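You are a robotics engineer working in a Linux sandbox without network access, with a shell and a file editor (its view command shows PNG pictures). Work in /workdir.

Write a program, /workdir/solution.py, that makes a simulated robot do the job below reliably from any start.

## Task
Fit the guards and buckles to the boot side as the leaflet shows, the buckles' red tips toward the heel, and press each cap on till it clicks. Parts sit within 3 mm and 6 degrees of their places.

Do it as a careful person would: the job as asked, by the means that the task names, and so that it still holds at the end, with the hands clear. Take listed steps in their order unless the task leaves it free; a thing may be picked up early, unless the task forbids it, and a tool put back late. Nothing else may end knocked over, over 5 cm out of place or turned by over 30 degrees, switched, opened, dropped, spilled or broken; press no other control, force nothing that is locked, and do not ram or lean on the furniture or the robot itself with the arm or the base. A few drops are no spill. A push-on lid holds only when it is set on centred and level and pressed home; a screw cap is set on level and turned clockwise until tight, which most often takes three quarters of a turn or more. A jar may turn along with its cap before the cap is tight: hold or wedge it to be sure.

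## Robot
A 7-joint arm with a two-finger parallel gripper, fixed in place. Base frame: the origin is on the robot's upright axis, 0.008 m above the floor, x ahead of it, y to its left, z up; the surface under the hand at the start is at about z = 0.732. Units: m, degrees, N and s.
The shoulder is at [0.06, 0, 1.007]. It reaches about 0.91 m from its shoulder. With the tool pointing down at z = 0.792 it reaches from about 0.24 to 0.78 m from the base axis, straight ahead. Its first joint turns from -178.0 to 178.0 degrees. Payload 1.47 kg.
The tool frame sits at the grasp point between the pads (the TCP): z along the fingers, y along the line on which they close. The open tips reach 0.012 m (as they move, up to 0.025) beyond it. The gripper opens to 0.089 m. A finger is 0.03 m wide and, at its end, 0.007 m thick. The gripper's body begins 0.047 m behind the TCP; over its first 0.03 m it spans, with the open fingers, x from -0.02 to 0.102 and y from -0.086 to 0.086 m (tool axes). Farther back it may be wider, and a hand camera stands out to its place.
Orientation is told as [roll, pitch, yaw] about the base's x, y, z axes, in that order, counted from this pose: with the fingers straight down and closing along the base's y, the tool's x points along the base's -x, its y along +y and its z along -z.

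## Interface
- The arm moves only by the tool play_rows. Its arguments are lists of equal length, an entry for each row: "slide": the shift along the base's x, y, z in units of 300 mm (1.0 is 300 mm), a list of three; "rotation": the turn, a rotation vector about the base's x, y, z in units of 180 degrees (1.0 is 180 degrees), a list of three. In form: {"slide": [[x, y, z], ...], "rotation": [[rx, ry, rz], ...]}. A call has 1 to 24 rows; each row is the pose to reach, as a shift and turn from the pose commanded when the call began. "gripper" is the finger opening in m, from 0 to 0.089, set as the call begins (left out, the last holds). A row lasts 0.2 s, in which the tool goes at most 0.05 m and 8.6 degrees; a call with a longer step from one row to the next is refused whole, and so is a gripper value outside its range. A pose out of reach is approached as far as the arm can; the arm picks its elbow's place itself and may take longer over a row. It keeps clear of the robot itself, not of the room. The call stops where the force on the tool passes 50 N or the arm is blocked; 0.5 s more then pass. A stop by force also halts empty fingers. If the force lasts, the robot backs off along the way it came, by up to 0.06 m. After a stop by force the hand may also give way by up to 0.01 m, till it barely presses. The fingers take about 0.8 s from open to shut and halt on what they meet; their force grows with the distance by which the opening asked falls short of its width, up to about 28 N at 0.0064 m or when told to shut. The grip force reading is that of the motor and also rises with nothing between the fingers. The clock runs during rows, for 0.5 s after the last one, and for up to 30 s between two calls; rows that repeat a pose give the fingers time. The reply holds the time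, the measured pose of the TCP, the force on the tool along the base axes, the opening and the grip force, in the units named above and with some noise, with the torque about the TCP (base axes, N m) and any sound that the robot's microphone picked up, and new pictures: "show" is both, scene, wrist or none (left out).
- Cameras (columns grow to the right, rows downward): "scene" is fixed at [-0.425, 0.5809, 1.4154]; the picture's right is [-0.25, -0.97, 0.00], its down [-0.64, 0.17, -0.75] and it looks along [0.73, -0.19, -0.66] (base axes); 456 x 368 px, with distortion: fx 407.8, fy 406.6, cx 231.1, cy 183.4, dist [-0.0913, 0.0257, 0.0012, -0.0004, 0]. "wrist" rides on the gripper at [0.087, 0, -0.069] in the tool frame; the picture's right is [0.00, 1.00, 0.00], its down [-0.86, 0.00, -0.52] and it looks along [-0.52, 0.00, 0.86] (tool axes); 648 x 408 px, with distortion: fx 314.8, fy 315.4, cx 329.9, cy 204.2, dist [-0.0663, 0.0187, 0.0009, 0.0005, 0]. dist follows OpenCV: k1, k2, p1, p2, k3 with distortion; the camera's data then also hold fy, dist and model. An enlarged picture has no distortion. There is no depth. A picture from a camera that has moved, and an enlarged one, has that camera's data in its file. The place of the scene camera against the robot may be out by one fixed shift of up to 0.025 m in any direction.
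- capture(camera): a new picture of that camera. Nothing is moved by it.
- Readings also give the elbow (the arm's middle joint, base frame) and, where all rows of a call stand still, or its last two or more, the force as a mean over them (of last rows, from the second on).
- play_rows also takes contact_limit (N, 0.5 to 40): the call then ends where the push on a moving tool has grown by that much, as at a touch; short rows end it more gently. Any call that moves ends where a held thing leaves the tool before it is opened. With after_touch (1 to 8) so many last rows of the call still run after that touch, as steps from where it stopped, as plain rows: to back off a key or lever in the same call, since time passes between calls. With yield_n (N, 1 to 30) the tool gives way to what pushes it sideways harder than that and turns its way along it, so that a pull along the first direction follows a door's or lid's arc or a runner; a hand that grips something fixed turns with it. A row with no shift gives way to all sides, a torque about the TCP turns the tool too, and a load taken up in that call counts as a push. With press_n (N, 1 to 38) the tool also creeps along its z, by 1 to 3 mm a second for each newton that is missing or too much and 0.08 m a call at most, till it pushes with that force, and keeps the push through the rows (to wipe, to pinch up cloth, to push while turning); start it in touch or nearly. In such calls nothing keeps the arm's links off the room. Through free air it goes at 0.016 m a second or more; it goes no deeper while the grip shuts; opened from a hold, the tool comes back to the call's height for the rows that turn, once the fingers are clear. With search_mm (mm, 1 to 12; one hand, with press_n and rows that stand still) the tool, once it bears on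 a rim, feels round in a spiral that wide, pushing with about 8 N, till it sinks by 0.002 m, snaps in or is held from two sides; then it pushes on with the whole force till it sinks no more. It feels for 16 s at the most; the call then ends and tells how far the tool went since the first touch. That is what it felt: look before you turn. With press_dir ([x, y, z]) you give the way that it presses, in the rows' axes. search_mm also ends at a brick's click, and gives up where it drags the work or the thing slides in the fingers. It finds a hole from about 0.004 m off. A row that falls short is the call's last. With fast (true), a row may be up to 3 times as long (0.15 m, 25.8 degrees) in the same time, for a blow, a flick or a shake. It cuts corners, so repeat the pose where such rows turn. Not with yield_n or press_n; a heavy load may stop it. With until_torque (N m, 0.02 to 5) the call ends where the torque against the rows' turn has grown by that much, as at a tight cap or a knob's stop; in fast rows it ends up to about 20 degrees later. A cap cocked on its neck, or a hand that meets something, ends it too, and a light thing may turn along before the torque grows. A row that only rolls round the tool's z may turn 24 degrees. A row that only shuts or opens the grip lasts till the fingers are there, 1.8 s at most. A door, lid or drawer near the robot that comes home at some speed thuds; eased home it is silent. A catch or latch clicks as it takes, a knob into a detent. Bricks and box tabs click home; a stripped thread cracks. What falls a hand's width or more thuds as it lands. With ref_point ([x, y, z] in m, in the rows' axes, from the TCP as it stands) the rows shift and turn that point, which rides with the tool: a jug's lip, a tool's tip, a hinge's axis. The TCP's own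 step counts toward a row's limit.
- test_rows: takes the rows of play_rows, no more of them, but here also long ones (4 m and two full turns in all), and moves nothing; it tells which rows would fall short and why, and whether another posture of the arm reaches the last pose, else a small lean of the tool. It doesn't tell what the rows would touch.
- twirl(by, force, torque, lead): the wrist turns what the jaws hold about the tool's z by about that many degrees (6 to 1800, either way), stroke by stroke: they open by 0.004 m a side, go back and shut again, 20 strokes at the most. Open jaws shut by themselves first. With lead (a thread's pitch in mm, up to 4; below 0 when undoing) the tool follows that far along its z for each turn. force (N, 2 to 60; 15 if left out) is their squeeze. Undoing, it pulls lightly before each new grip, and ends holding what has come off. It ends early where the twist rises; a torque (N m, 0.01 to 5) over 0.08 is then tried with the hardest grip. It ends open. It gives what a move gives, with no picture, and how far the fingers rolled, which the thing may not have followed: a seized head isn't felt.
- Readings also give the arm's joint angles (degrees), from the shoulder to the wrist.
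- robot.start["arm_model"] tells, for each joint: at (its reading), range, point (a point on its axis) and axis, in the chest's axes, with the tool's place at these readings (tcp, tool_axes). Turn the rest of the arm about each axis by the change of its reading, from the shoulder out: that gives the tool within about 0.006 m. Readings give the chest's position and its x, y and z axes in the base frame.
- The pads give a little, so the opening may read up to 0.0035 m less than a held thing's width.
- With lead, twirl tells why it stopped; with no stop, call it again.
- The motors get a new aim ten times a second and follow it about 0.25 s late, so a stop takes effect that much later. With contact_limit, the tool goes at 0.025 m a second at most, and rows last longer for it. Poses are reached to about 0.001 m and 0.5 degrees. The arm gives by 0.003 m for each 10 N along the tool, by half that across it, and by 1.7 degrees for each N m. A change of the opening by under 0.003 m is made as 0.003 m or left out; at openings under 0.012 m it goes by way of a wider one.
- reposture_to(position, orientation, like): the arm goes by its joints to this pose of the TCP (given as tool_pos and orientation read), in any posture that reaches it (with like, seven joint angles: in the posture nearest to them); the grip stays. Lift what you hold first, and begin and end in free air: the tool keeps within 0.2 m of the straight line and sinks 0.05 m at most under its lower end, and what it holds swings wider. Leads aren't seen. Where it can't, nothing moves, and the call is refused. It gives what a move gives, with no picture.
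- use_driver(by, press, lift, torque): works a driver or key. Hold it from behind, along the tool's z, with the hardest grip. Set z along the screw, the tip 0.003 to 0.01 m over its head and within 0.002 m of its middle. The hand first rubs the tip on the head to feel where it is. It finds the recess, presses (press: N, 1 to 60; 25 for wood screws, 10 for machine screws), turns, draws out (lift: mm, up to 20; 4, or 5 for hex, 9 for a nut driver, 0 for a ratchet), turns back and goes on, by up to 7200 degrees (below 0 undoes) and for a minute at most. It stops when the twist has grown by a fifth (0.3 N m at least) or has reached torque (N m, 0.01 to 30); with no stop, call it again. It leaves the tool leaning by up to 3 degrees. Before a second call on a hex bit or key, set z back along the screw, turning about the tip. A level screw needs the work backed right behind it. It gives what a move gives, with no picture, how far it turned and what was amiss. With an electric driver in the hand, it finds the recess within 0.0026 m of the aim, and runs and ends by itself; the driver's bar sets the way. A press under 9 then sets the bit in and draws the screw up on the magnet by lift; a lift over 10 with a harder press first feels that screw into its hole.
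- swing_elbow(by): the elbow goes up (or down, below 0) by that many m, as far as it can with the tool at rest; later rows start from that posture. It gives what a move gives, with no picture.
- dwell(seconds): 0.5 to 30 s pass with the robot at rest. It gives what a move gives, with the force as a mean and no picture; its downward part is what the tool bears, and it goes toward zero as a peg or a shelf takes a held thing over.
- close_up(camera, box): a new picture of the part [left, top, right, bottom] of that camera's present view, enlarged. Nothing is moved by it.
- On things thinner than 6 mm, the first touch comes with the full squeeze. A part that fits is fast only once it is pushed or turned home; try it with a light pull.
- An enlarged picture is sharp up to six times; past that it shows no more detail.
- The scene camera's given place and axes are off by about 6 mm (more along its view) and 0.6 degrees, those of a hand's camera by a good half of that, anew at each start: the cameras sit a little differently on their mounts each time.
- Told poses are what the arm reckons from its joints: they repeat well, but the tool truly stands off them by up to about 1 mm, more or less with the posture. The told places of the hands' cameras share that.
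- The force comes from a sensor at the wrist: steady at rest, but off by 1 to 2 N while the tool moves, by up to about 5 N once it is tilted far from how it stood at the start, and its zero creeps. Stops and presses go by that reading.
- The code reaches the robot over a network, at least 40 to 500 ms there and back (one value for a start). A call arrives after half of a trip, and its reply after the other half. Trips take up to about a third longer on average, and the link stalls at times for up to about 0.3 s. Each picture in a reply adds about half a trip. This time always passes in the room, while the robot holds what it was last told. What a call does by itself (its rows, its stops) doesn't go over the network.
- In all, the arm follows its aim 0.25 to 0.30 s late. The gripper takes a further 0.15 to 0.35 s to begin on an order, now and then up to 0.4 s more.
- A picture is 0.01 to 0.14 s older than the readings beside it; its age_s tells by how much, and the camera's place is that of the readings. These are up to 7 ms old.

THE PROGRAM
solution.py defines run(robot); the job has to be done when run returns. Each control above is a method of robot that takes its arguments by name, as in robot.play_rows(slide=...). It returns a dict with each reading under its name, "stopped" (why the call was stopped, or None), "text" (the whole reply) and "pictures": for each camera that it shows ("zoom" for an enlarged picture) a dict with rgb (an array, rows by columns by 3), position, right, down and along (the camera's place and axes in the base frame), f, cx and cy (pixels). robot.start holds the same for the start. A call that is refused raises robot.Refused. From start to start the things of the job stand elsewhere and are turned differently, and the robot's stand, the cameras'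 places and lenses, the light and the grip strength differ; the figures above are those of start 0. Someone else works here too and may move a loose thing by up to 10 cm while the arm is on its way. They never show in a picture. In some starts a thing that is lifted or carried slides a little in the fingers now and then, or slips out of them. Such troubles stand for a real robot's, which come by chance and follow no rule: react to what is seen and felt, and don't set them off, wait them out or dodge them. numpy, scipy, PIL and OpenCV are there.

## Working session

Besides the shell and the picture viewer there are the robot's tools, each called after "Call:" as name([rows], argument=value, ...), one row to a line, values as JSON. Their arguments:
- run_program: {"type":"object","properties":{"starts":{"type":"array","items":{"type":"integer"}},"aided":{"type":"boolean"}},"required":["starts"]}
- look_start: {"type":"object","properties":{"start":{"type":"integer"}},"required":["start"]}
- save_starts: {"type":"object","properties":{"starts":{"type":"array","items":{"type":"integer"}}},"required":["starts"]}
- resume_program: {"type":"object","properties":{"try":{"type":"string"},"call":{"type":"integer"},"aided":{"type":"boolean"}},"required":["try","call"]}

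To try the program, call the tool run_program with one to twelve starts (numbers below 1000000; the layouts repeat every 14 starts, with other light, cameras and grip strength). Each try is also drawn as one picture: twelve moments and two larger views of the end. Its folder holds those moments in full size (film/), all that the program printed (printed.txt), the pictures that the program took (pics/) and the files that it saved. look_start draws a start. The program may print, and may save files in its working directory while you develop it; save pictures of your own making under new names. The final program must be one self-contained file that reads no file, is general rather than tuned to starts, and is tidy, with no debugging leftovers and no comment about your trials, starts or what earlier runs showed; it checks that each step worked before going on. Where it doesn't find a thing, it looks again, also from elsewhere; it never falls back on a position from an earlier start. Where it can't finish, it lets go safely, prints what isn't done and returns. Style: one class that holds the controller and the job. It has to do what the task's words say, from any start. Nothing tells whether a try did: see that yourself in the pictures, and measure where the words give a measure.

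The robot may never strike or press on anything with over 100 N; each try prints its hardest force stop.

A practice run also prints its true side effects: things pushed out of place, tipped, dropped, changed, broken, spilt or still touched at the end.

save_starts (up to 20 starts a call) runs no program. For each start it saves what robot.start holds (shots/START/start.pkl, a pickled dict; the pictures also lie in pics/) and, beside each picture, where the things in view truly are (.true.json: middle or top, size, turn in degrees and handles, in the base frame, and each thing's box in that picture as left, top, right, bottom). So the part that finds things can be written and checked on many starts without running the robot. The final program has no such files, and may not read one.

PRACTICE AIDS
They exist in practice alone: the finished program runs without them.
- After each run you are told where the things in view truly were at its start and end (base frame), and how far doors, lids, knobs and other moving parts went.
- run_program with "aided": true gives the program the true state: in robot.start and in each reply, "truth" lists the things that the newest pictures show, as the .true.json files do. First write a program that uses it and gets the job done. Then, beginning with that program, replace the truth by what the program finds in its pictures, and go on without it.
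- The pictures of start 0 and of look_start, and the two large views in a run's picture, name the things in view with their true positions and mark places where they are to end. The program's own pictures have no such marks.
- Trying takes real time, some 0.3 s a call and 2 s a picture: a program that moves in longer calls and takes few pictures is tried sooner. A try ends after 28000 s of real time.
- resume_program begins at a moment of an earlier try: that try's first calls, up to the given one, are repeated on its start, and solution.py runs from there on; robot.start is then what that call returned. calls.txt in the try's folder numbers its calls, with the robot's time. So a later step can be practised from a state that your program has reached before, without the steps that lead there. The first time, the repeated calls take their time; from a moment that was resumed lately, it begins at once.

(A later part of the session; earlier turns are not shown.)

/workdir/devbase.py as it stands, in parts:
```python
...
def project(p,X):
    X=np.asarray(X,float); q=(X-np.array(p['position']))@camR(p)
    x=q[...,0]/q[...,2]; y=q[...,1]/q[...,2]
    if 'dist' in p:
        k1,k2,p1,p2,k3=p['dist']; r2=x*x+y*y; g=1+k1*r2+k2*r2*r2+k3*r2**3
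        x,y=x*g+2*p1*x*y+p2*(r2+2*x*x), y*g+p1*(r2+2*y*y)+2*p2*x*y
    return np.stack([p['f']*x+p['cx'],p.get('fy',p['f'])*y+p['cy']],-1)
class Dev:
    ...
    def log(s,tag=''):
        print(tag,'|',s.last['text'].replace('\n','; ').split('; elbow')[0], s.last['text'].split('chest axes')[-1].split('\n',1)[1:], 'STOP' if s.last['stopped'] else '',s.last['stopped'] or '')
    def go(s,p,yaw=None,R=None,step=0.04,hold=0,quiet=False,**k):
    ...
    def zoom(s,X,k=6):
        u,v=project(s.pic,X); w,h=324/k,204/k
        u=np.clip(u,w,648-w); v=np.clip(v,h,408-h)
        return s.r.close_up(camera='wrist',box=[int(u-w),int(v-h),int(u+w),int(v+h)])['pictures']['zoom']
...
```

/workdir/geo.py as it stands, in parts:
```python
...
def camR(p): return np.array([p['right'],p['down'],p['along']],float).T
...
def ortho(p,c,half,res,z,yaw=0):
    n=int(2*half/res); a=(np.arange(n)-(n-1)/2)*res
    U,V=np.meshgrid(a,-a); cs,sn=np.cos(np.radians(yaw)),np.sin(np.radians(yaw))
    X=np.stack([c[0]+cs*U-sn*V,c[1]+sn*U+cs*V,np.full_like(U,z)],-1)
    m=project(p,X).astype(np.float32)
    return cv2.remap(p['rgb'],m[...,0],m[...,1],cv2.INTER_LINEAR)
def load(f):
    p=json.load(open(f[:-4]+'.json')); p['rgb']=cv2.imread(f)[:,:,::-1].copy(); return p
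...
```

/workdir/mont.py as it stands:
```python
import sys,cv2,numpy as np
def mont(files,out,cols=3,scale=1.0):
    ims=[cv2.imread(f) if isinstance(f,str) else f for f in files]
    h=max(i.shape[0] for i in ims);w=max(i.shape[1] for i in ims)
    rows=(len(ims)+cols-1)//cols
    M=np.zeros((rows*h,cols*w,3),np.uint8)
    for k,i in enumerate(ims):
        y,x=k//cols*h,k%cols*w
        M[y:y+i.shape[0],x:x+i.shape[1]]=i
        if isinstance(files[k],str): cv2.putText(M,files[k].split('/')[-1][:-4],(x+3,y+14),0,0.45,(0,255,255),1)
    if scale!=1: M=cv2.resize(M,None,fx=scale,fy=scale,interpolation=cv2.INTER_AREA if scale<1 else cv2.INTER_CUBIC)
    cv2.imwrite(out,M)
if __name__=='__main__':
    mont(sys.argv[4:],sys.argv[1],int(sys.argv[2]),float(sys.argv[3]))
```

View /workdir/tmp/m.png

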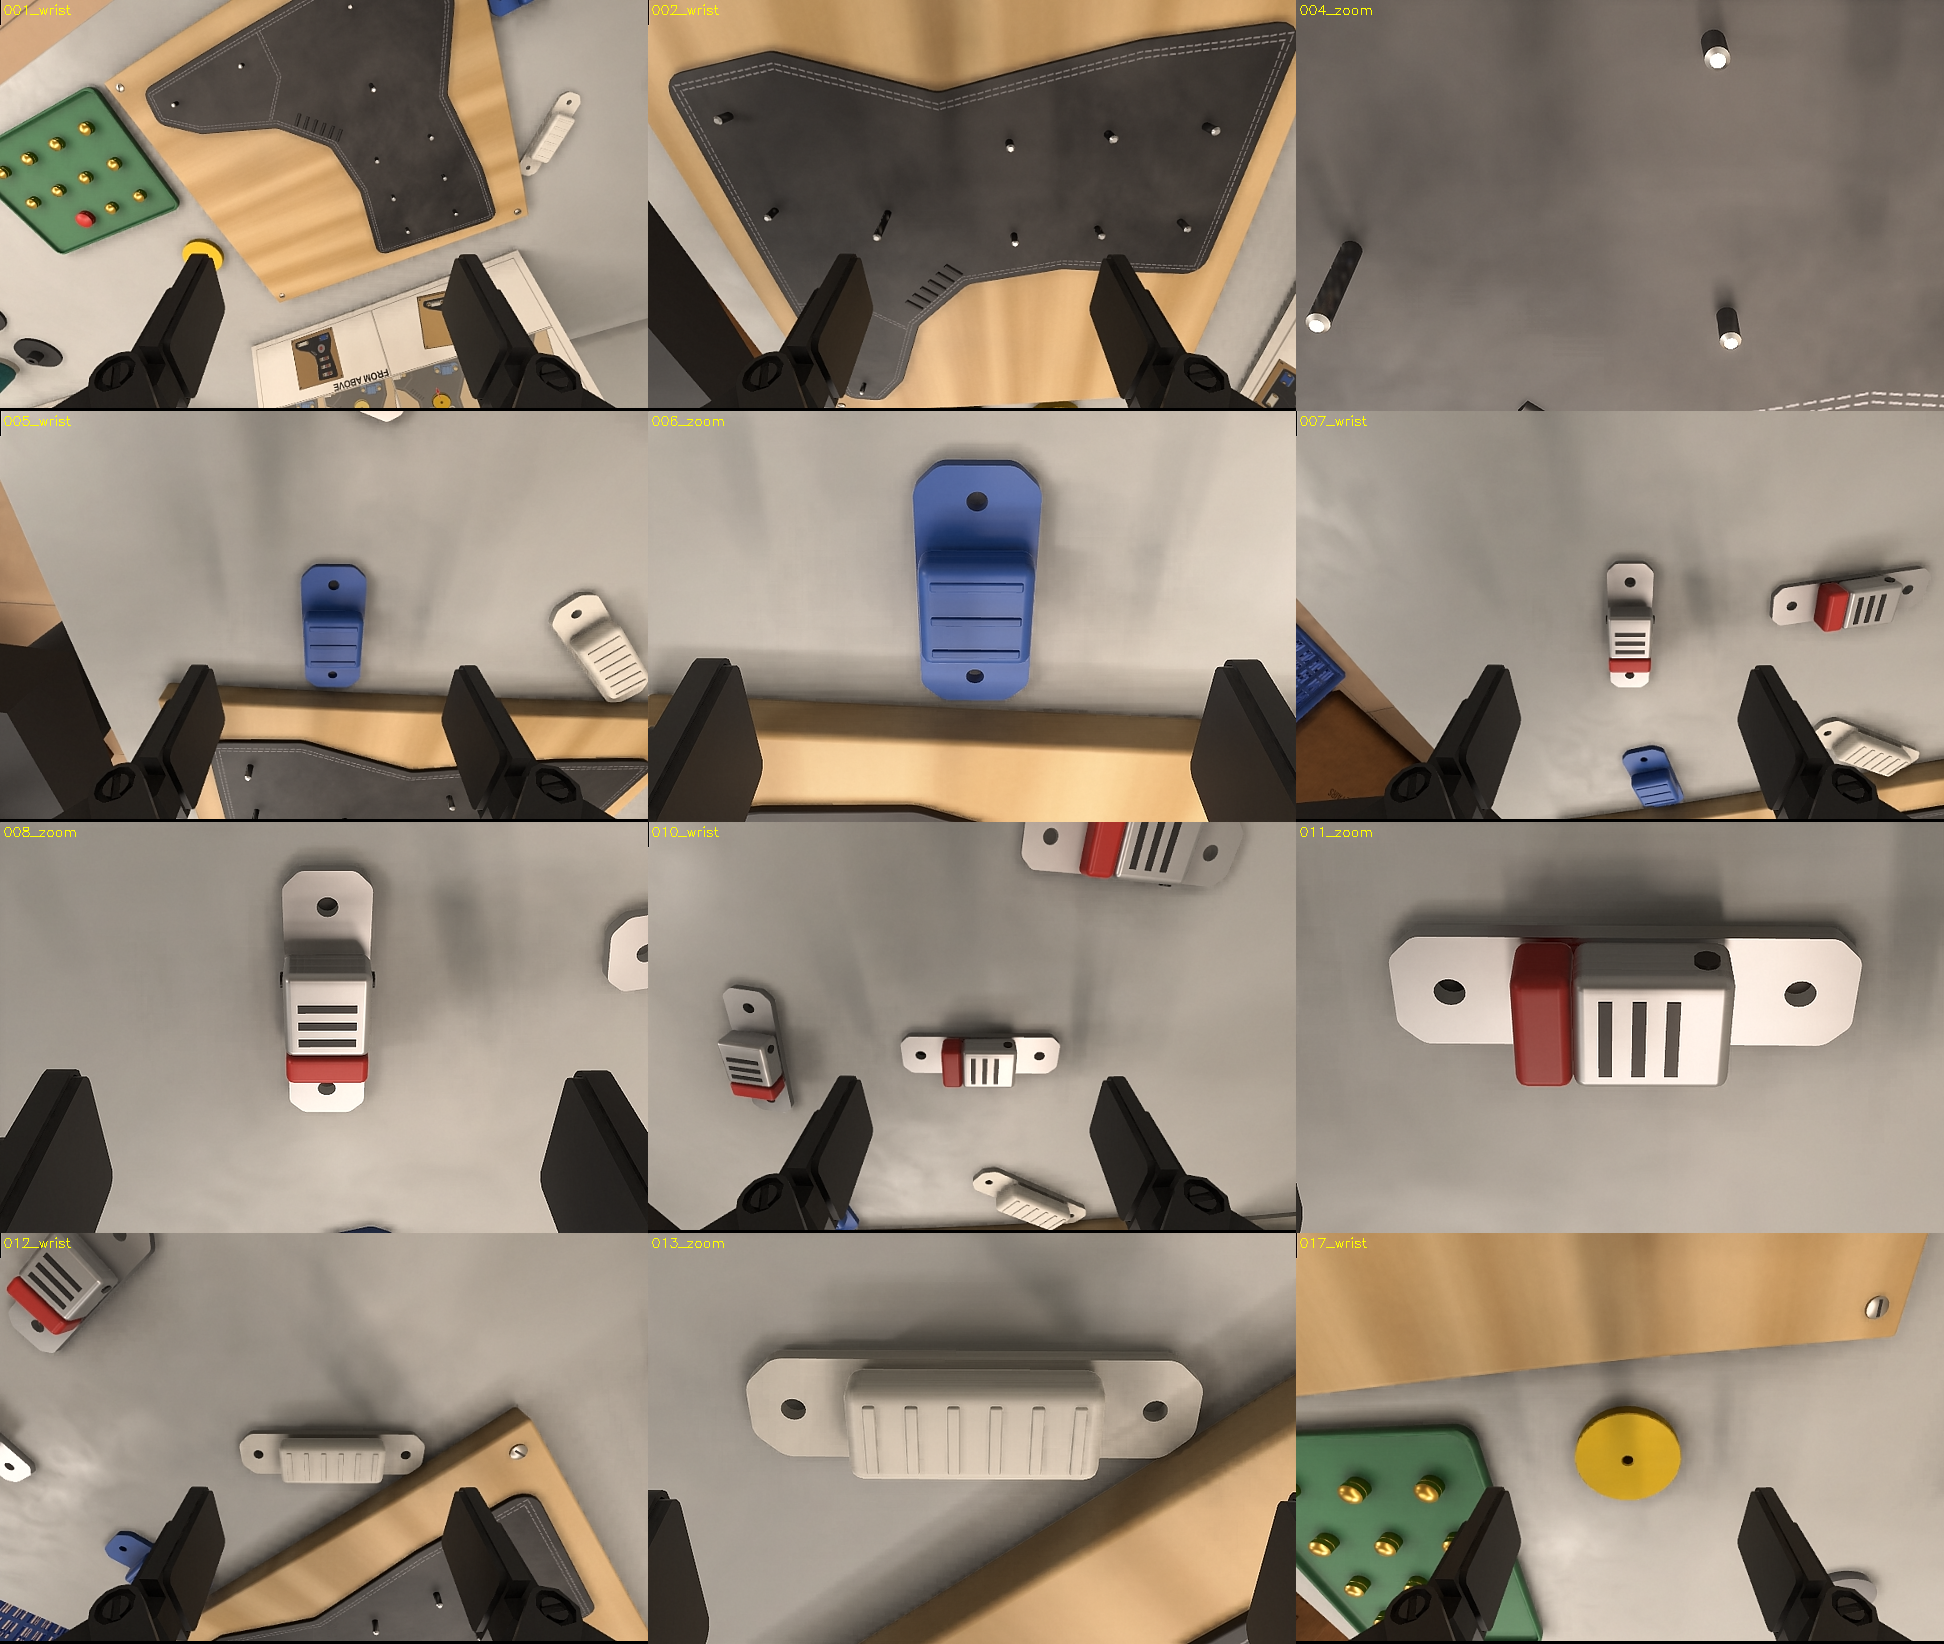

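View /workdir/tmp/m2.png

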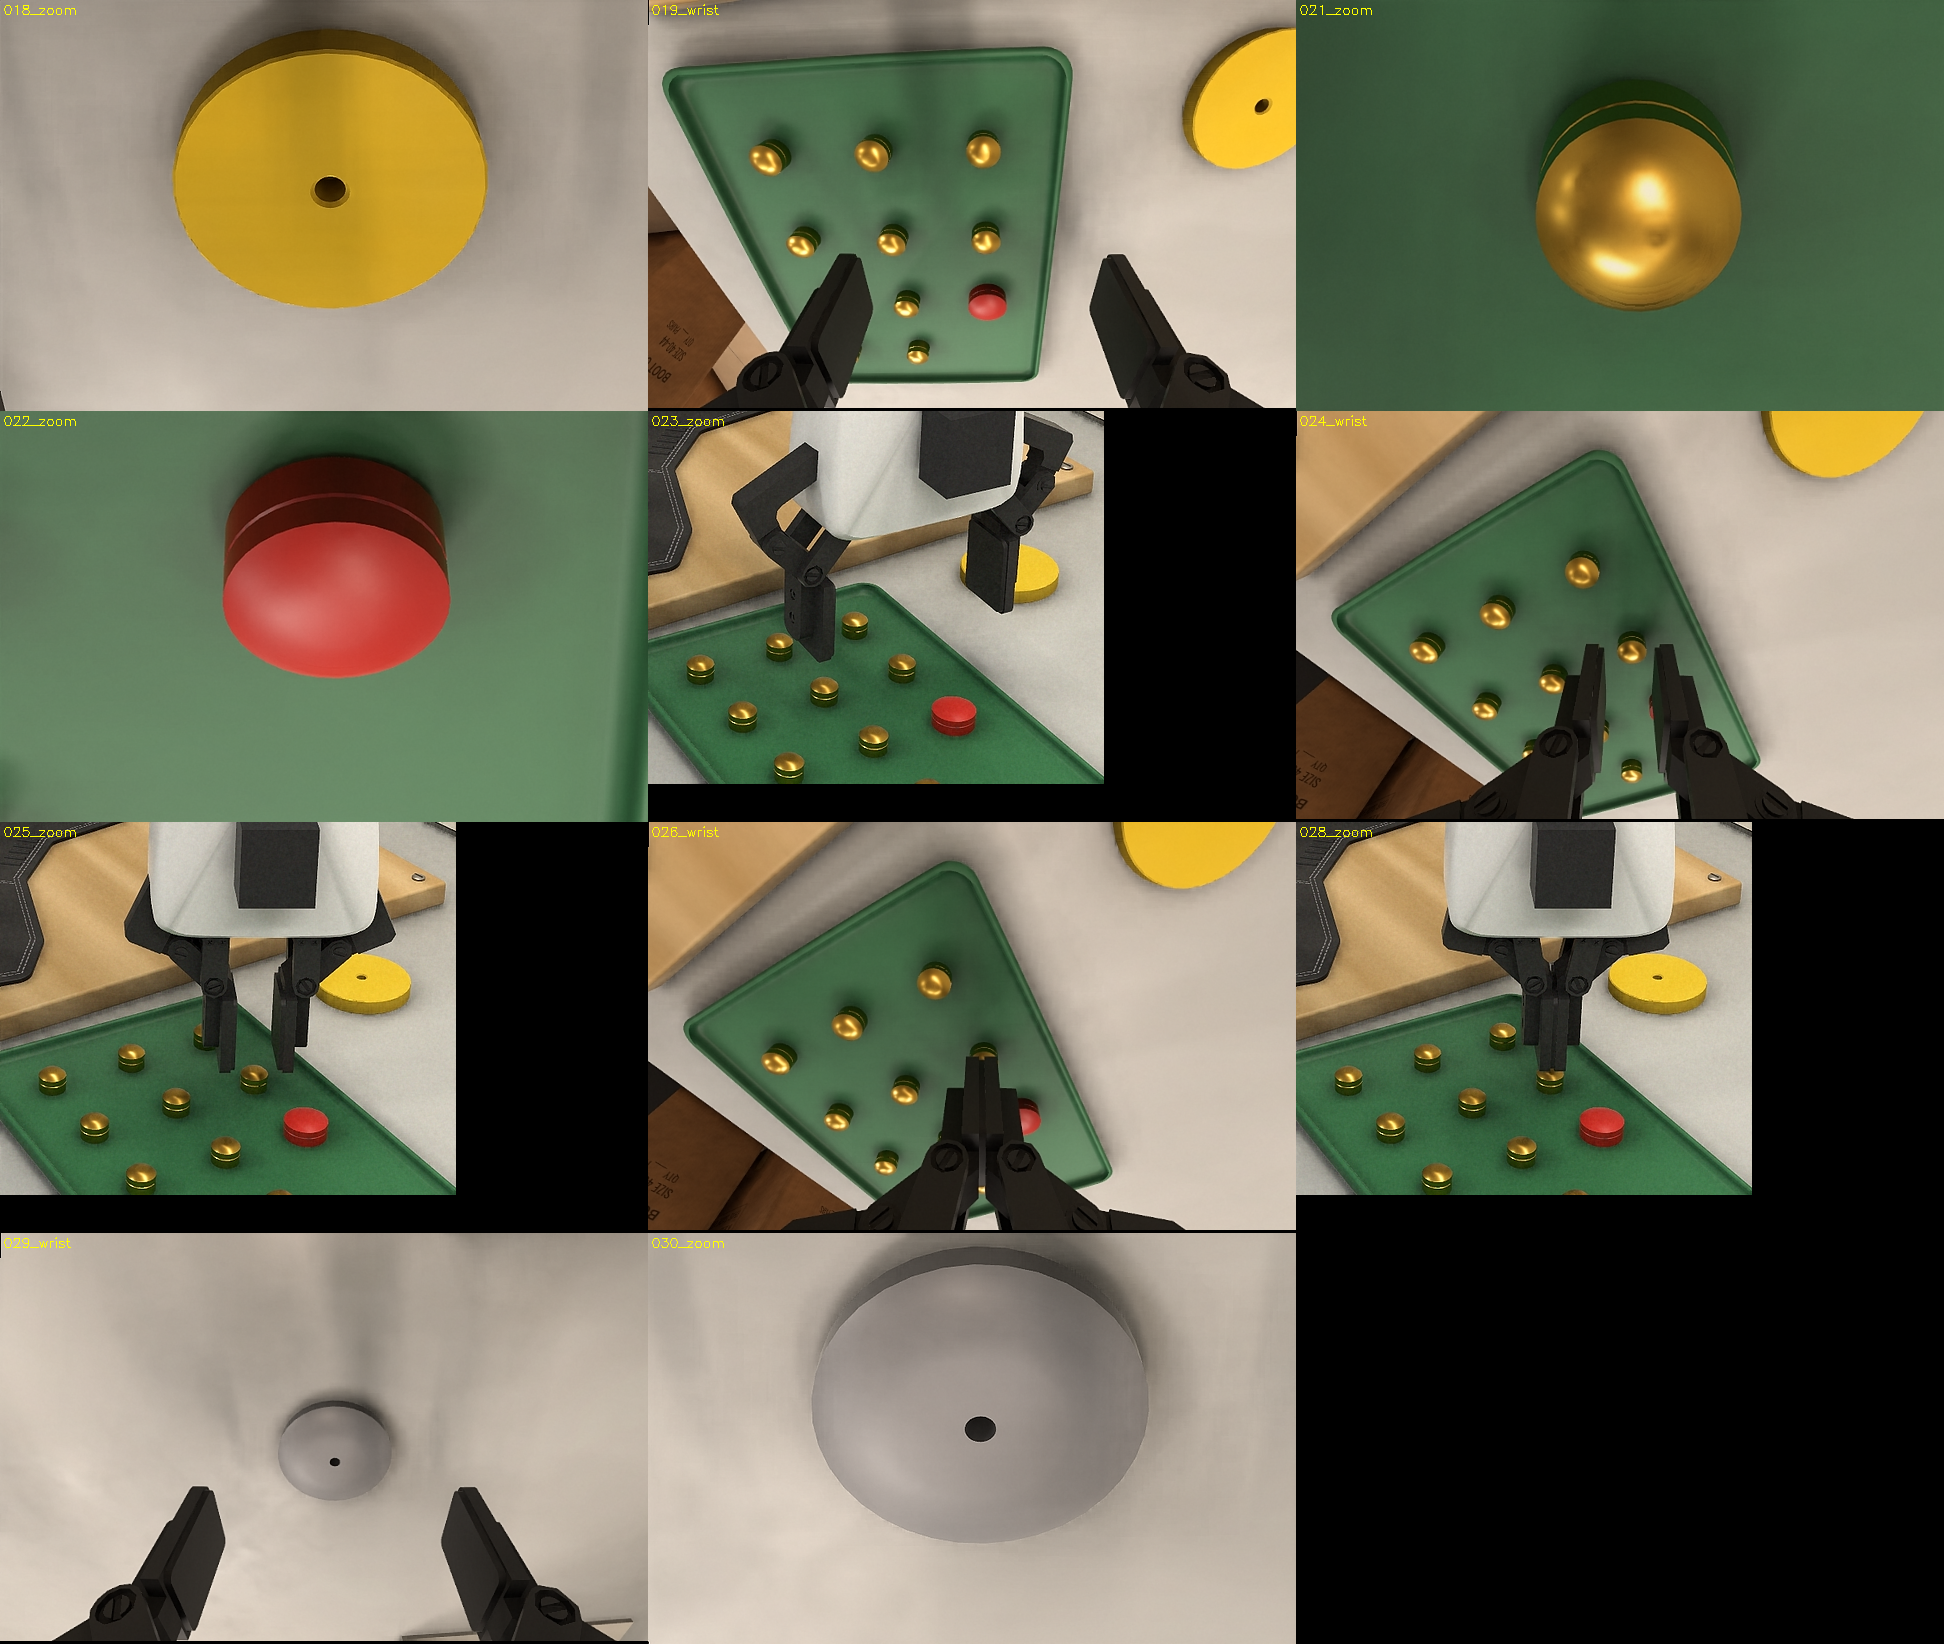

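```bash
cd /workdir; python3 - <<'E'
from geo import *
from mont import mont
np.set_printoptions(precision=4,suppress=True,linewidth=200)
for i in range(14):
    d=pickle.load(open(f'shots/{i}/start.pkl','rb')); p=d['pictures']['wrist']; am=d['arm_model']
    C=np.array(d['chest axes']).T
    R=C@np.array(am['tool_axes']).T
    print(i,R.T@(p['position']-np.array(d['tool_pos'])),(R.T@camR(p)).T[[0,2]].ravel(),p['f'],p['fy'],p['cx'],p['cy'],p['dist'][:2],d['chest position'],d['width'])
p=load('runs/004_start10/pics/001_wrist.png')
p0=load('runs/004_start10/pics/000_wrist.png')
a=ortho(p,(0.47,0.11),0.2,0.0005,0.762,-90)
b=ortho(p0,(0.47,0.11),0.2,0.0005,0.762,-90)
mont([a[:,:,::-1],b[:,:,::-1]],'tmp/m.png',2)
E
cat runs/004_start10/pics/004_zoom.json
```

```text
0 [ 0.0875 -0.0006 -0.0694] [ 0.0005  1.     -0.0002 -0.5175  0.0005  0.8557] 314.8 315.4 329.9 204.2 [-0.0663  0.0187] [-0.0, -0.0001, 1.007] 0.089
1 [ 0.0874 -0.0005 -0.0694] [-0.0008  1.      0.0003 -0.5165 -0.0007  0.8563] 314.8 315.4 329.9 204.2 [-0.0663  0.0187] [0.0, -0.0, 1.0069] 0.0887
2 [ 0.0875 -0.0009 -0.0693] [-0.0002  1.      0.0004 -0.5163 -0.0005  0.8565] 314.8 315.4 329.9 204.2 [-0.0663  0.0187] [0.0001, -0.0, 1.007] 0.0888
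3 [ 0.0875 -0.0009 -0.0695] [ 0.0003  1.     -0.0007 -0.5172  0.0007  0.8559] 314.8 315.4 329.9 204.2 [-0.0663  0.0187] [0.0, 0.0001, 1.007] 0.0889
4 [ 0.0875 -0.0007 -0.0697] [ 0.0002  1.     -0.0006 -0.518   0.0006  0.8554] 314.8 315.4 329.9 204.2 [-0.0663  0.0187] [0.0001, -0.0001, 1.0071] 0.0887
5 [ 0.0875 -0.0009 -0.0697] [-0.0002  1.     -0.0006 -0.5177  0.0004  0.8556] 314.8 315.4 329.9 204.2 [-0.0663  0.0187] [-0.0001, 0.0002, 1.0071] 0.0887
6 [ 0.0872 -0.0007 -0.0697] [ 0.001   1.     -0.001  -0.5182  0.0014  0.8553] 314.8 315.4 329.9 204.2 [-0.0663  0.0187] [-0.0002, -0.0, 1.0071] 0.0888
7 [ 0.0872 -0.0009 -0.0696] [ 0.0001  1.      0.0008 -0.5187 -0.0006  0.855 ] 314.8 315.4 329.9 204.2 [-0.0663  0.0187] [-0.0002, -0.0, 1.007] 0.0888
8 [ 0.0875 -0.0011 -0.0696] [-0.      1.      0.0006 -0.5171 -0.0006  0.8559] 314.8 315.4 329.9 204.2 [-0.0663  0.0187] [-0.0, -0.0, 1.0071] 0.0888
9 [ 0.0876 -0.0007 -0.0698] [ 0.0003  1.     -0.0007 -0.5155  0.0008  0.8568] 314.8 315.4 329.9 204.2 [-0.0663  0.0187] [-0.0001, -0.0, 1.0069] 0.0889
10 [ 0.0875 -0.0007 -0.0694] [-0.0007  1.      0.0005 -0.5186 -0.0008  0.8551] 314.8 315.4 329.9 204.2 [-0.0663  0.0187] [0.0001, 0.0002, 1.0073] 0.0887
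11 [ 0.0875 -0.0009 -0.0697] [-0.0016  1.      0.0007 -0.5176 -0.0014  0.8556] 314.8 315.4 329.9 204.2 [-0.0663  0.0187] [0.0002, 0.0002, 1.007] 0.0889
12 [ 0.0873 -0.001  -0.0696] [ 0.      1.     -0.0007 -0.5178  0.0007  0.8555] 314.8 315.4 329.9 204.2 [-0.0663  0.0187] [0.0, -0.0001, 1.007] 0.0888
13 [ 0.0876 -0.001  -0.0698] [ 0.0015  1.      0.0006 -0.517   0.0002  0.8559] 314.8 315.4 329.9 204.2 [-0.0663  0.0187] [-0.0, -0.0, 1.0071] 0.0889
{"position": [0.4493, 0.2573, 0.9002], "right": [1.0, -0.0011, 0.0027], "down": [-0.0024, -0.8565, 0.5162], "along": [0.0018, -0.5162, -0.8565], "f": 933.2, "cx": 323.7, "cy": 224.1, "age_s": 0.11}
```

View /workdir/tmp/m.png

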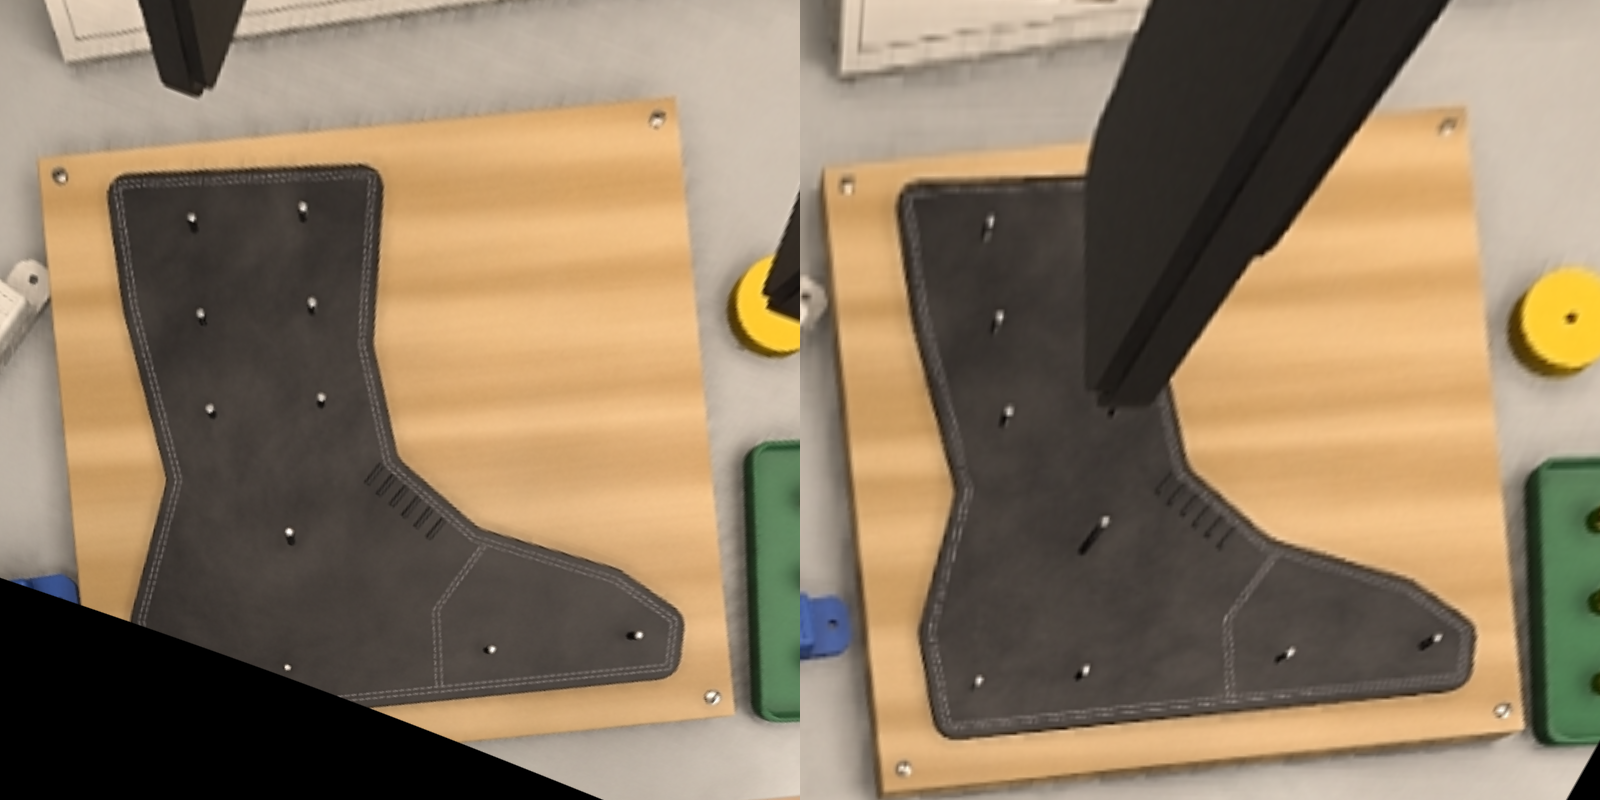

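```bash
cd /workdir; cat devbase.py - > solution.py <<'E'
def run(robot):
    d=Dev(robot)
    px=np.array([(194,227),(303,217),(203,322),(312,312),(212,417),(321,406),(292,540),(180,678),(288,667),(488,649),(628,636)])
    P=np.c_[0.47+(400-px[:,1])*0.0005,0.11+(400-px[:,0])*0.0005,np.full(11,0.769)]; P[6,2]=0.785
    def view(p,yaw,tilt=0,roll=0,zs=3):
        R=Rot.from_euler('xyz',[roll,tilt,yaw],degrees=True)
        d.go(p,R=R,show='wrist',hold=2)
        uv=project(d.pic,P); o=np.argsort(np.hypot(uv[:,0]-330,uv[:,1]-190))
        for i in o[:zs]: d.zoom(P[i],6)
    view([0.50,0.10,1.0],-20,zs=0)
    view([0.42,0.04,0.84],-30)
    view([0.35,0.02,0.82],-90,zs=2)
    view([0.45,0.08,1.0],-90,zs=0)
    view([0.35,0.18,0.82],-90)
    view([0.50,0.17,0.82],-90,zs=6)
    view([0.45,0.17,0.84],-90,tilt=25)
    view([0.45,0.17,0.85],-90,roll=20)
    view([0.45,0.17,0.85],-90,roll=-20)
    view([0.42,0.17,0.85],-180)
    view([0.35,0.12,0.86],-180,zs=4)
    view([0.40,0.12,1.0],-180,zs=0)
    view([0.45,0.15,1.0],-270,zs=0)
    view([0.50,0.20,0.82],-270,zs=6)
    view([0.35,0.20,0.82],-270)
    view([0.35,0.05,0.82],-270,zs=2)
    # touches
    def touch(xy,z0,w):
        d.go([*xy,z0+0.025],gripper=w,hold=3,quiet=True)
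        d.go([*xy,z0],quiet=True)
        d.go([*xy,z0-0.03],step=0.0013,contact_limit=3)
        d.last=robot.dwell(seconds=0.5); d.log('touch %.3f'%w)
        d.go([*xy,z0+0.03],quiet=True)
    d.go([0.37,0.11,0.83],yaw=-180)
    touch([0.37,0.11],0.795,0.003)
    touch([0.52,0.03],0.79,0.003)
    d.go([0.52,-0.2,0.83],yaw=-90)
    for w in (0.003,0.013,0.03,0.055,0.07,0.089): touch([0.52,-0.2],0.775,w)
    touch([0.428,-0.24],0.78,0.003)
    for c in ([0.365,0.317],[0.513,0.326],[0.477,0.45],[0.53,-0.097],[0.683,-0.226],[0.383,-0.16],[0.427,-0.201]):
        az=np.degrees(np.arctan2(c[1],c[0]-0.06))
        d.go([*d.p[:2],0.86],quiet=True)
        d.go([*c,0.86],yaw=az-150,quiet=True,gripper=0.089)
        for rel in (-20,-100,-170,-240,-310):
            d.go([*c,0.80 if c[1]>0 else 0.785],yaw=az+rel,show='wrist',hold=2,quiet=True)
            d.zoom([*c,0.75],2.2 if c[1]>0 else (3 if c[0]>0.5 else 6))
        d.go([*c,0.86],yaw=az-170,quiet=True)
E
```

```text
(no output)
```

Call:
run_program(starts=[10])

```text
start 10: the program ran to its end; ended at 302 s after 195 calls; force stops 0; side effects: none; picture: runs/005_start10/film.png
truly, at the start (base frame, m): blue heel guard middle [0.365, 0.317, 0.75], turned -81.0 degrees; white toe slider middle [0.513, 0.326, 0.75], turned -35.0 degrees; lever buckle middle [0.477, 0.45, 0.75], turned 0.0 degrees; lever buckle middle [0.369, 0.448, 0.75], turned 80.0 degrees; lever buckle middle [0.528, 0.538, 0.75], turned -4.0 degrees; yellow ankle pad middle [0.53, -0.097, 0.747], turned 131.0 degrees; grey ankle disc middle [0.683, -0.226, 0.748], turned 52.0 degrees; brass rivet cap middle [0.339, -0.119, 0.752], turned -88.0 degrees; brass rivet cap middle [0.34, -0.162, 0.752], turned -88.0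 degrees; brass rivet cap middle [0.342, -0.205, 0.752], turned -88.0 degrees; brass rivet cap middle [0.343, -0.248, 0.752], turned -88.0 degrees; brass rivet cap middle [0.382, -0.117, 0.752], turned -88.0 degrees; brass rivet cap middle [0.383, -0.16, 0.752], turned -88.0 degrees; brass rivet cap middle [0.385, -0.203, 0.752], turned -88.0 degrees; brass rivet cap middle [0.386, -0.246, 0.752], turned -88.0 degrees; brass rivet cap middle [0.424, -0.115, 0.752], turned -88.0 degrees
truly, at the end (base frame, m): blue heel guard middle [0.365, 0.317, 0.75], turned -81.0 degrees; white toe slider middle [0.513, 0.326, 0.75], turned -35.0 degrees; lever buckle middle [0.477, 0.45, 0.75], turned 0.0 degrees; lever buckle middle [0.369, 0.448, 0.75], turned 80.0 degrees; lever buckle middle [0.528, 0.538, 0.75], turned -4.0 degrees; yellow ankle pad middle [0.53, -0.097, 0.747], turned 131.0 degrees; grey ankle disc middle [0.683, -0.226, 0.748], turned 52.0 degrees; brass rivet cap middle [0.339, -0.119, 0.752], turned -88.0 degrees; brass rivet cap middle [0.34, -0.162, 0.752], turned -88.0 degrees; brass rivet cap middle [0.342, -0.205, 0.752], turned -88.0 degrees; brass rivet cap middle [0.343, -0.248, 0.752], turned -88.0 degrees; brass rivet cap middle [0.382, -0.117, 0.752], turned -88.0 degrees; brass rivet cap middle [0.383, -0.16, 0.752], turned -88.0 degrees; brass rivet cap middle [0.385, -0.203, 0.752], turned -88.0 degrees; brass rivet cap middle [0.386, -0.246, 0.752], turned -88.0 degrees; brass rivet cap middle [0.425, -0.116, 0.752], turned -88.0 degrees
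, -0.1999, 0.7618]; orientation: [0.0, 0.0, -90.3]; force: [-0.3, 0.0, 0.5]; moment: [0.01, -0.05, 0.0]; width: 0.07; finger_force: 0.1; joint angles: [-17.6, 25.1, -5.8, 121.3, 4.4, 33.8, -116.3] ["stopped in row 13: the force on the tool changed by as much as was asked; the commanded pose now lies on the row's line, as far along as the tool got"] STOP stopped in row 13: the force on the tool changed by as much as was asked; the commanded pose now lies on the row's line, as far along as the tool got
touch 0.070 | time_s: 104.4; tool_pos: [0.5204, -0.1999, 0.7618]; orientation: [0.0, 0.0, -90.3]; force: [-0.3, 0.1, 0.2]; mean force: [-0.3, 0.02, 0.31]; moment: [0.01, -0.04, -0.01]; width: 0.07; finger_force: 0.0; joint angles: [-17.6, 25.1, -5.8, 121.2, 4.4, 33.8, -116.3] []  
go [ 0.52  -0.2    0.745] | time_s: 112.3; tool_pos: [0.5194, -0.2002, 0.755]; orientation: [0.0, 0.0, -90.3]; force: [-0.3, -0.1, 0.1]; moment: [0.02, -0.05, -0.01]; width: 0.0887; finger_force: 0.1; joint angles: [-18.2, 25.9, -5.3, 121.4, 4.2, 32.9, -116.2] ["stopped in row 18: the force on the tool changed by as much as was asked; the commanded pose now lies on the row's line, as far along as the tool got"] STOP stopped in row 18: the force on the tool changed by as much as was asked; the commanded pose now lies on the row's line, as far along as the tool got
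touch 0.089 | time_s: 113.5; tool_pos: [0.5195, -0.2002, 0.755]; orientation: [0.0, 0.0, -90.3]; force: [-0.2, -0.1, 0.1]; mean force: [-0.25, -0.08, 0.08]; moment: [0.01, -0.04, -0.01]; width: 0.0887; finger_force: 0.1; joint angles: [-18.2, 25.9, -5.3, 121.4, 4.2, 32.9, -116.2] []  
go [ 0.428 -0.24   0.75 ] | time_s: 118.7; tool_pos: [0.4283, -0.2404, 0.7815]; orientation: [0.0, -0.2, -90.2]; force: [-0.3, 0.2, 0.8]; moment: [-0.01, -0.01, -0.01]; width: 0.0032; finger_force: 0.3; joint angles: [-24.4, 13.5, -8.5, 135.2, 3.4, 31.4, -125.4] ["stopped in row 3: the force on the tool changed by as much as was asked; the commanded pose now lies on the row's line, as far along as the tool got"] STOP stopped in row 3: the force on the tool changed by as much as was asked; the commanded pose now lies on the row's line, as far along as the tool got
touch 0.003 | time_s: 119.9; tool_pos: [0.4283, -0.2404, 0.7815]; orientation: [0.0, -0.2, -90.2]; force: [-0.4, 0.0, 0.4]; mean force: [-0.36, 0.02, 0.45]; moment: [0.01, -0.05, -0.02]; width: 0.0032; finger_force: 0.3; joint angles: [-24.4, 13.5, -8.5, 135.2, 3.5, 31.4, -125.4] []
```

```bash
cd /workdir; grep -E "touch|STOP" runs/005_start10/printed.txt | sed -e 's/moment[^;]*;//' -e 's/joint angles[^]]*]//' | cut -c1-420
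```

```text
go [0.37  0.11  0.765] | time_s: 56.6; tool_pos: [0.3703, 0.1104, 0.7853]; orientation: [0.1, 0.0, -179.8]; force: [0.0, 0.2, 0.5];  width: 0.0027; finger_force: 0.1;  ["stopped in row 10: the force on the tool changed by as much as was asked; the commanded pose now lies on the row's line, as far along as the tool got"] STOP stopped in row 10: the force on the tool changed by as much as was asked; the commanded pose 
touch 0.003 | time_s: 57.8; tool_pos: [0.3703, 0.1104, 0.7854]; orientation: [0.1, 0.0, -179.8]; force: [0.0, 0.1, 0.3]; mean force: [0.01, 0.15, 0.32];  width: 0.0027; finger_force: 0.1;  []  
go [0.52 0.03 0.76] | time_s: 64.3; tool_pos: [0.5194, 0.0294, 0.7826]; orientation: [0.1, 0.0, -179.8]; force: [-0.1, 0.2, 0.4];  width: 0.0027; finger_force: 0.1;  ["stopped in row 8: the force on the tool changed by as much as was asked; the commanded pose now lies on the row's line, as far along as the tool got"] STOP stopped in row 8: the force on the tool changed by as much as was asked; the commanded pose now 
touch 0.003 | time_s: 65.4; tool_pos: [0.5195, 0.0294, 0.7826]; orientation: [0.1, 0.0, -179.8]; force: [0.0, 0.0, 0.3]; mean force: [-0.16, 0.09, 0.25];  width: 0.0027; finger_force: 0.1;  []  
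go [ 0.52  -0.2    0.745] | time_s: 74.1; tool_pos: [0.5204, -0.1991, 0.7677]; orientation: [-0.2, 0.0, -90.3]; force: [-0.6, 0.3, 0.6];  width: 0.0027; finger_force: 0.2;  ["stopped in row 9: the force on the tool changed by as much as was asked; the commanded pose now lies on the row's line, as far along as the tool got"] STOP stopped in row 9: the force on the tool changed by as much as was asked; the commanded po
touch 0.003 | time_s: 75.3; tool_pos: [0.5205, -0.1991, 0.7677]; orientation: [-0.1, 0.0, -90.3]; force: [-0.4, 0.2, 0.1]; mean force: [-0.33, 0.22, 0.28];  width: 0.0027; finger_force: 0.1;  []  
go [ 0.52  -0.2    0.745] | time_s: 80.9; tool_pos: [0.5204, -0.2005, 0.7682]; orientation: [-0.1, 0.0, -90.4]; force: [-0.4, 0.1, 0.4];  width: 0.0128; finger_force: 0.1;  ["stopped in row 8: the force on the tool changed by as much as was asked; the commanded pose now lies on the row's line, as far along as the tool got"] STOP stopped in row 8: the force on the tool changed by as much as was asked; the commanded po
touch 0.013 | time_s: 82.0; tool_pos: [0.5205, -0.2006, 0.7682]; orientation: [-0.1, 0.0, -90.4]; force: [-0.2, 0.1, 0.1]; mean force: [-0.24, 0.05, 0.16];  width: 0.0128; finger_force: 0.0;  []  
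go [ 0.52  -0.2    0.745] | time_s: 88.0; tool_pos: [0.5194, -0.2006, 0.7679]; orientation: [-0.1, 0.0, -90.3]; force: [-0.3, 0.1, 0.4];  width: 0.0299; finger_force: 0.0;  ["stopped in row 9: the force on the tool changed by as much as was asked; the commanded pose now lies on the row's line, as far along as the tool got"] STOP stopped in row 9: the force on the tool changed by as much as was asked; the commanded po
touch 0.030 | time_s: 89.1; tool_pos: [0.5196, -0.2006, 0.7679]; orientation: [-0.1, 0.0, -90.3]; force: [-0.3, 0.1, 0.2]; mean force: [-0.26, 0.11, 0.23];  width: 0.0299; finger_force: 0.1;  []  
go [ 0.52  -0.2    0.745] | time_s: 95.2; tool_pos: [0.5203, -0.1995, 0.7649]; orientation: [0.0, 0.0, -90.3]; force: [0.2, -0.1, 0.4];  width: 0.0553; finger_force: 0.3;  ["stopped in row 10: the force on the tool changed by as much as was asked; the commanded pose now lies on the row's line, as far along as the tool got"] STOP stopped in row 10: the force on the tool changed by as much as was asked; the commanded p
touch 0.055 | time_s: 96.3; tool_pos: [0.5202, -0.1995, 0.7649]; orientation: [0.0, 0.0, -90.3]; force: [0.0, 0.0, 0.3]; mean force: [0.09, -0.02, 0.26];  width: 0.0553; finger_force: 0.6;  []  
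go [ 0.52  -0.2    0.745] | time_s: 103.2; tool_pos: [0.5204, -0.1999, 0.7618]; orientation: [0.0, 0.0, -90.3]; force: [-0.3, 0.0, 0.5];  width: 0.07; finger_force: 0.1;  ["stopped in row 13: the force on the tool changed by as much as was asked; the commanded pose now lies on the row's line, as far along as the tool got"] STOP stopped in row 13: the force on the tool changed by as much as was asked; the commanded po
touch 0.070 | time_s: 104.4; tool_pos: [0.5204, -0.1999, 0.7618]; orientation: [0.0, 0.0, -90.3]; force: [-0.3, 0.1, 0.2]; mean force: [-0.3, 0.02, 0.31];  width: 0.07; finger_force: 0.0;  []  
go [ 0.52  -0.2    0.745] | time_s: 112.3; tool_pos: [0.5194, -0.2002, 0.755]; orientation: [0.0, 0.0, -90.3]; force: [-0.3, -0.1, 0.1];  width: 0.0887; finger_force: 0.1;  ["stopped in row 18: the force on the tool changed by as much as was asked; the commanded pose now lies on the row's line, as far along as the tool got"] STOP stopped in row 18: the force on the tool changed by as much as was asked; the commanded 
touch 0.089 | time_s: 113.5; tool_pos: [0.5195, -0.2002, 0.755]; orientation: [0.0, 0.0, -90.3]; force: [-0.2, -0.1, 0.1]; mean force: [-0.25, -0.08, 0.08];  width: 0.0887; finger_force: 0.1;  []  
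go [ 0.428 -0.24   0.75 ] | time_s: 118.7; tool_pos: [0.4283, -0.2404, 0.7815]; orientation: [0.0, -0.2, -90.2]; force: [-0.3, 0.2, 0.8];  width: 0.0032; finger_force: 0.3;  ["stopped in row 3: the force on the tool changed by as much as was asked; the commanded pose now lies on the row's line, as far along as the tool got"] STOP stopped in row 3: the force on the tool changed by as much as was asked; the commanded p
touch 0.003 | time_s: 119.9; tool_pos: [0.4283, -0.2404, 0.7815]; orientation: [0.0, -0.2, -90.2]; force: [-0.4, 0.0, 0.4]; mean force: [-0.36, 0.02, 0.45];  width: 0.0032; finger_force: 0.3;  []  
```

```bash
cd /workdir; P=runs/005_start10/pics; ls $P/*.png | sed 's/.*\///;s/.png//' | tr '\n' ' ' | cut -c1-2500; python3 mont.py tmp/m.png 4 0.7 $(ls $P/*.png | tail -20 | head -16)
```

```text
000_scene 000_wrist 001_wrist 002_wrist 004_zoom 005_zoom 006_zoom 007_wrist 008_zoom 009_zoom 010_wrist 012_wrist 013_zoom 014_zoom 015_zoom 016_wrist 018_zoom 019_zoom 020_zoom 021_zoom 022_zoom 023_zoom 024_wrist 025_zoom 026_zoom 027_zoom 028_wrist 030_zoom 031_zoom 032_zoom 033_wrist 034_zoom 035_zoom 036_zoom 037_wrist 039_zoom 040_zoom 041_zoom 042_wrist 043_zoom 044_zoom 045_zoom 046_zoom 047_wrist 049_wrist 050_wrist 052_zoom 053_zoom 054_zoom 055_zoom 056_zoom 057_zoom 058_wrist 059_zoom 060_zoom 061_zoom 062_wrist 064_zoom 065_zoom 127_wrist 128_zoom 129_wrist 131_zoom 132_wrist 133_zoom 134_wrist 135_zoom 136_wrist 138_zoom 142_wrist 144_zoom 145_wrist 146_zoom 147_wrist 148_zoom 149_wrist 151_zoom 152_wrist 153_zoom 158_wrist 159_zoom 160_wrist 161_zoom 162_wrist 164_zoom 165_wrist 166_zoom 167_wrist 168_zoom 173_wrist 174_zoom 175_wrist 177_zoom 178_wrist 179_zoom 180_wrist 181_zoom 182_wrist 183_zoom 188_wrist 189_zoom 190_wrist 192_zoom 193_wrist 194_zoom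 195_wrist 196_zoom 197_wrist 198_zoom 203_wrist 204_zoom 205_wrist 206_zoom 207_wrist 209_zoom 210_wrist 211_zoom 212_wrist 213_zoom 217_wrist 219_zoom 220_wrist 221_zoom 222_wrist 223_zoom 224_wrist 225_zoom 226_wrist 227_zoom 
```

View /workdir/tmp/m.png

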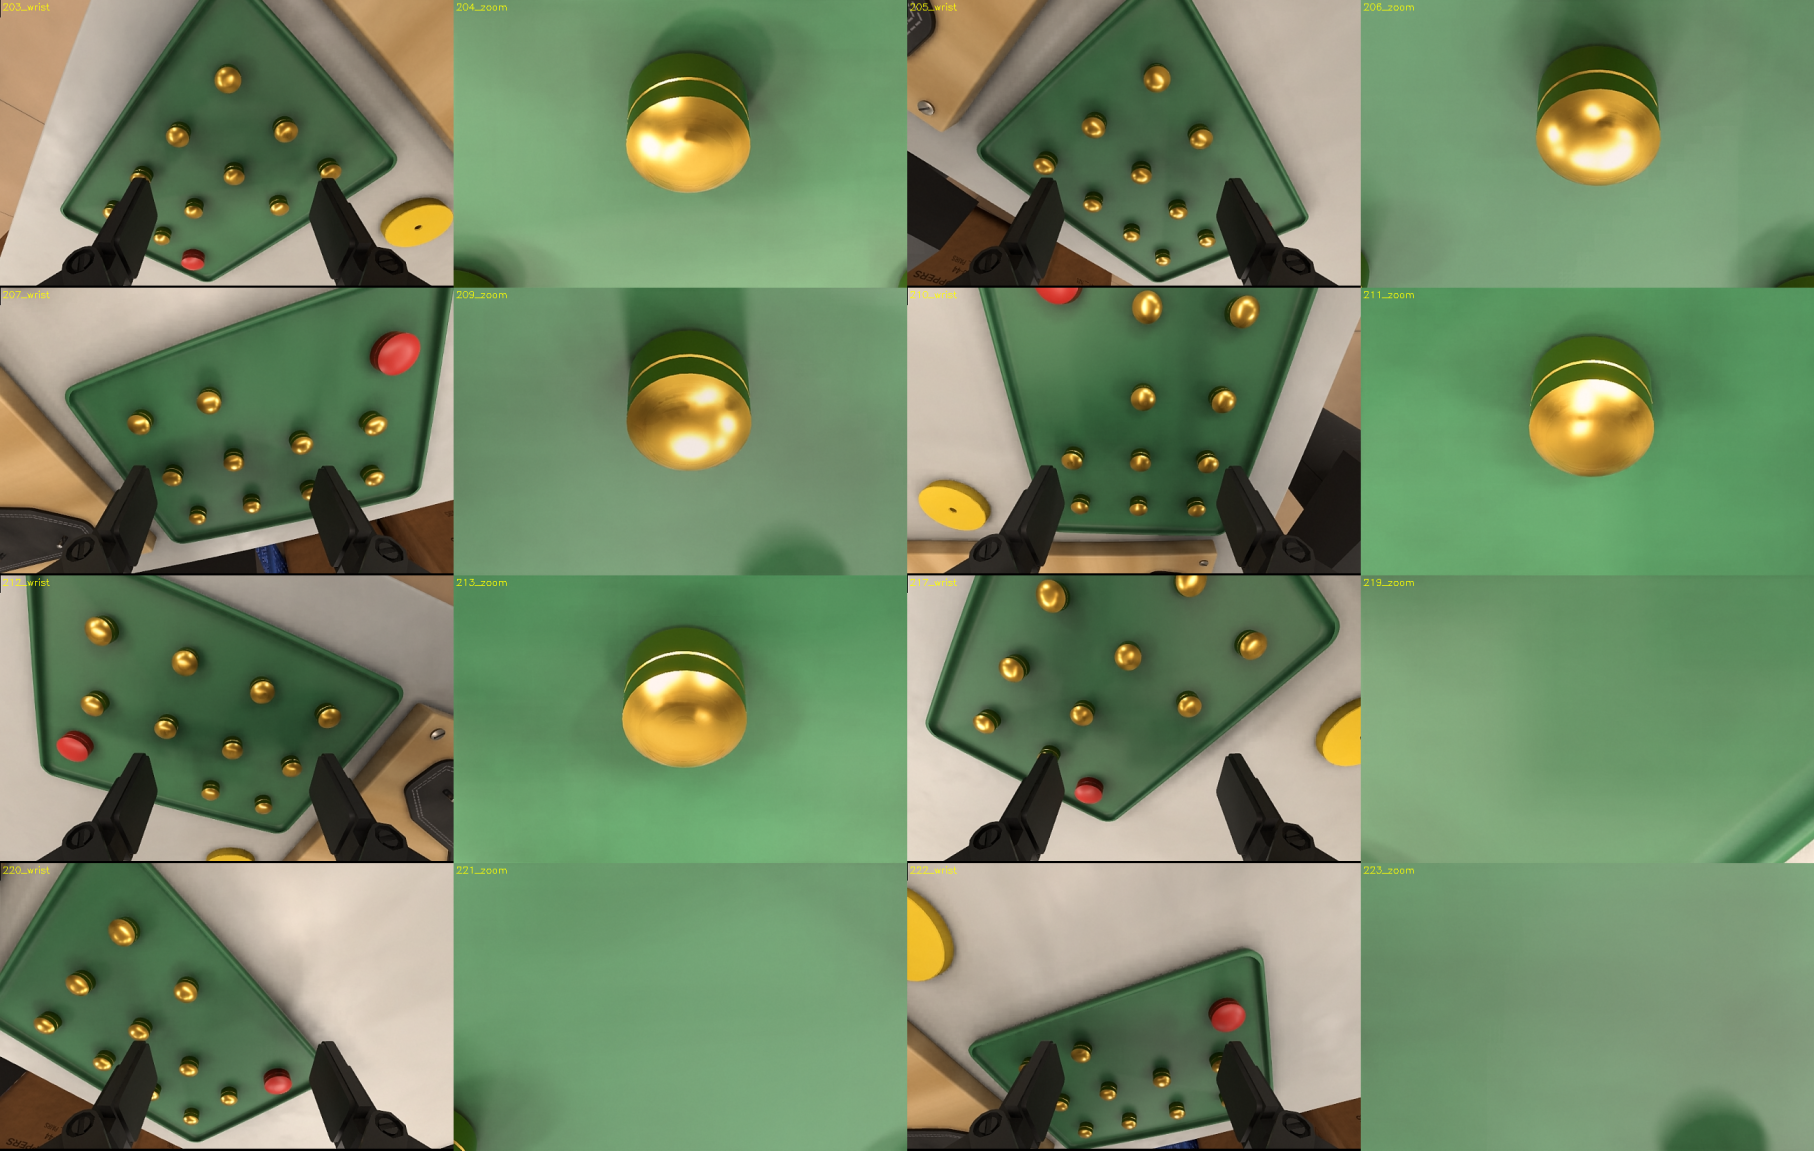

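```bash
cd /workdir; python3 - <<'E'
import glob,cv2,numpy as np
from mont import mont
P='runs/005_start10/pics'
fs=sorted(glob.glob(P+'/0*zoom.png'))
mont([cv2.imread(f)[105:305,224:424] for f in fs],'tmp/m.png',9)
fs=sorted(glob.glob(P+'/1*zoom.png'))
mont([f for f in fs],'tmp/m2.png',5,0.58)
E
```

```text
(no output)
```

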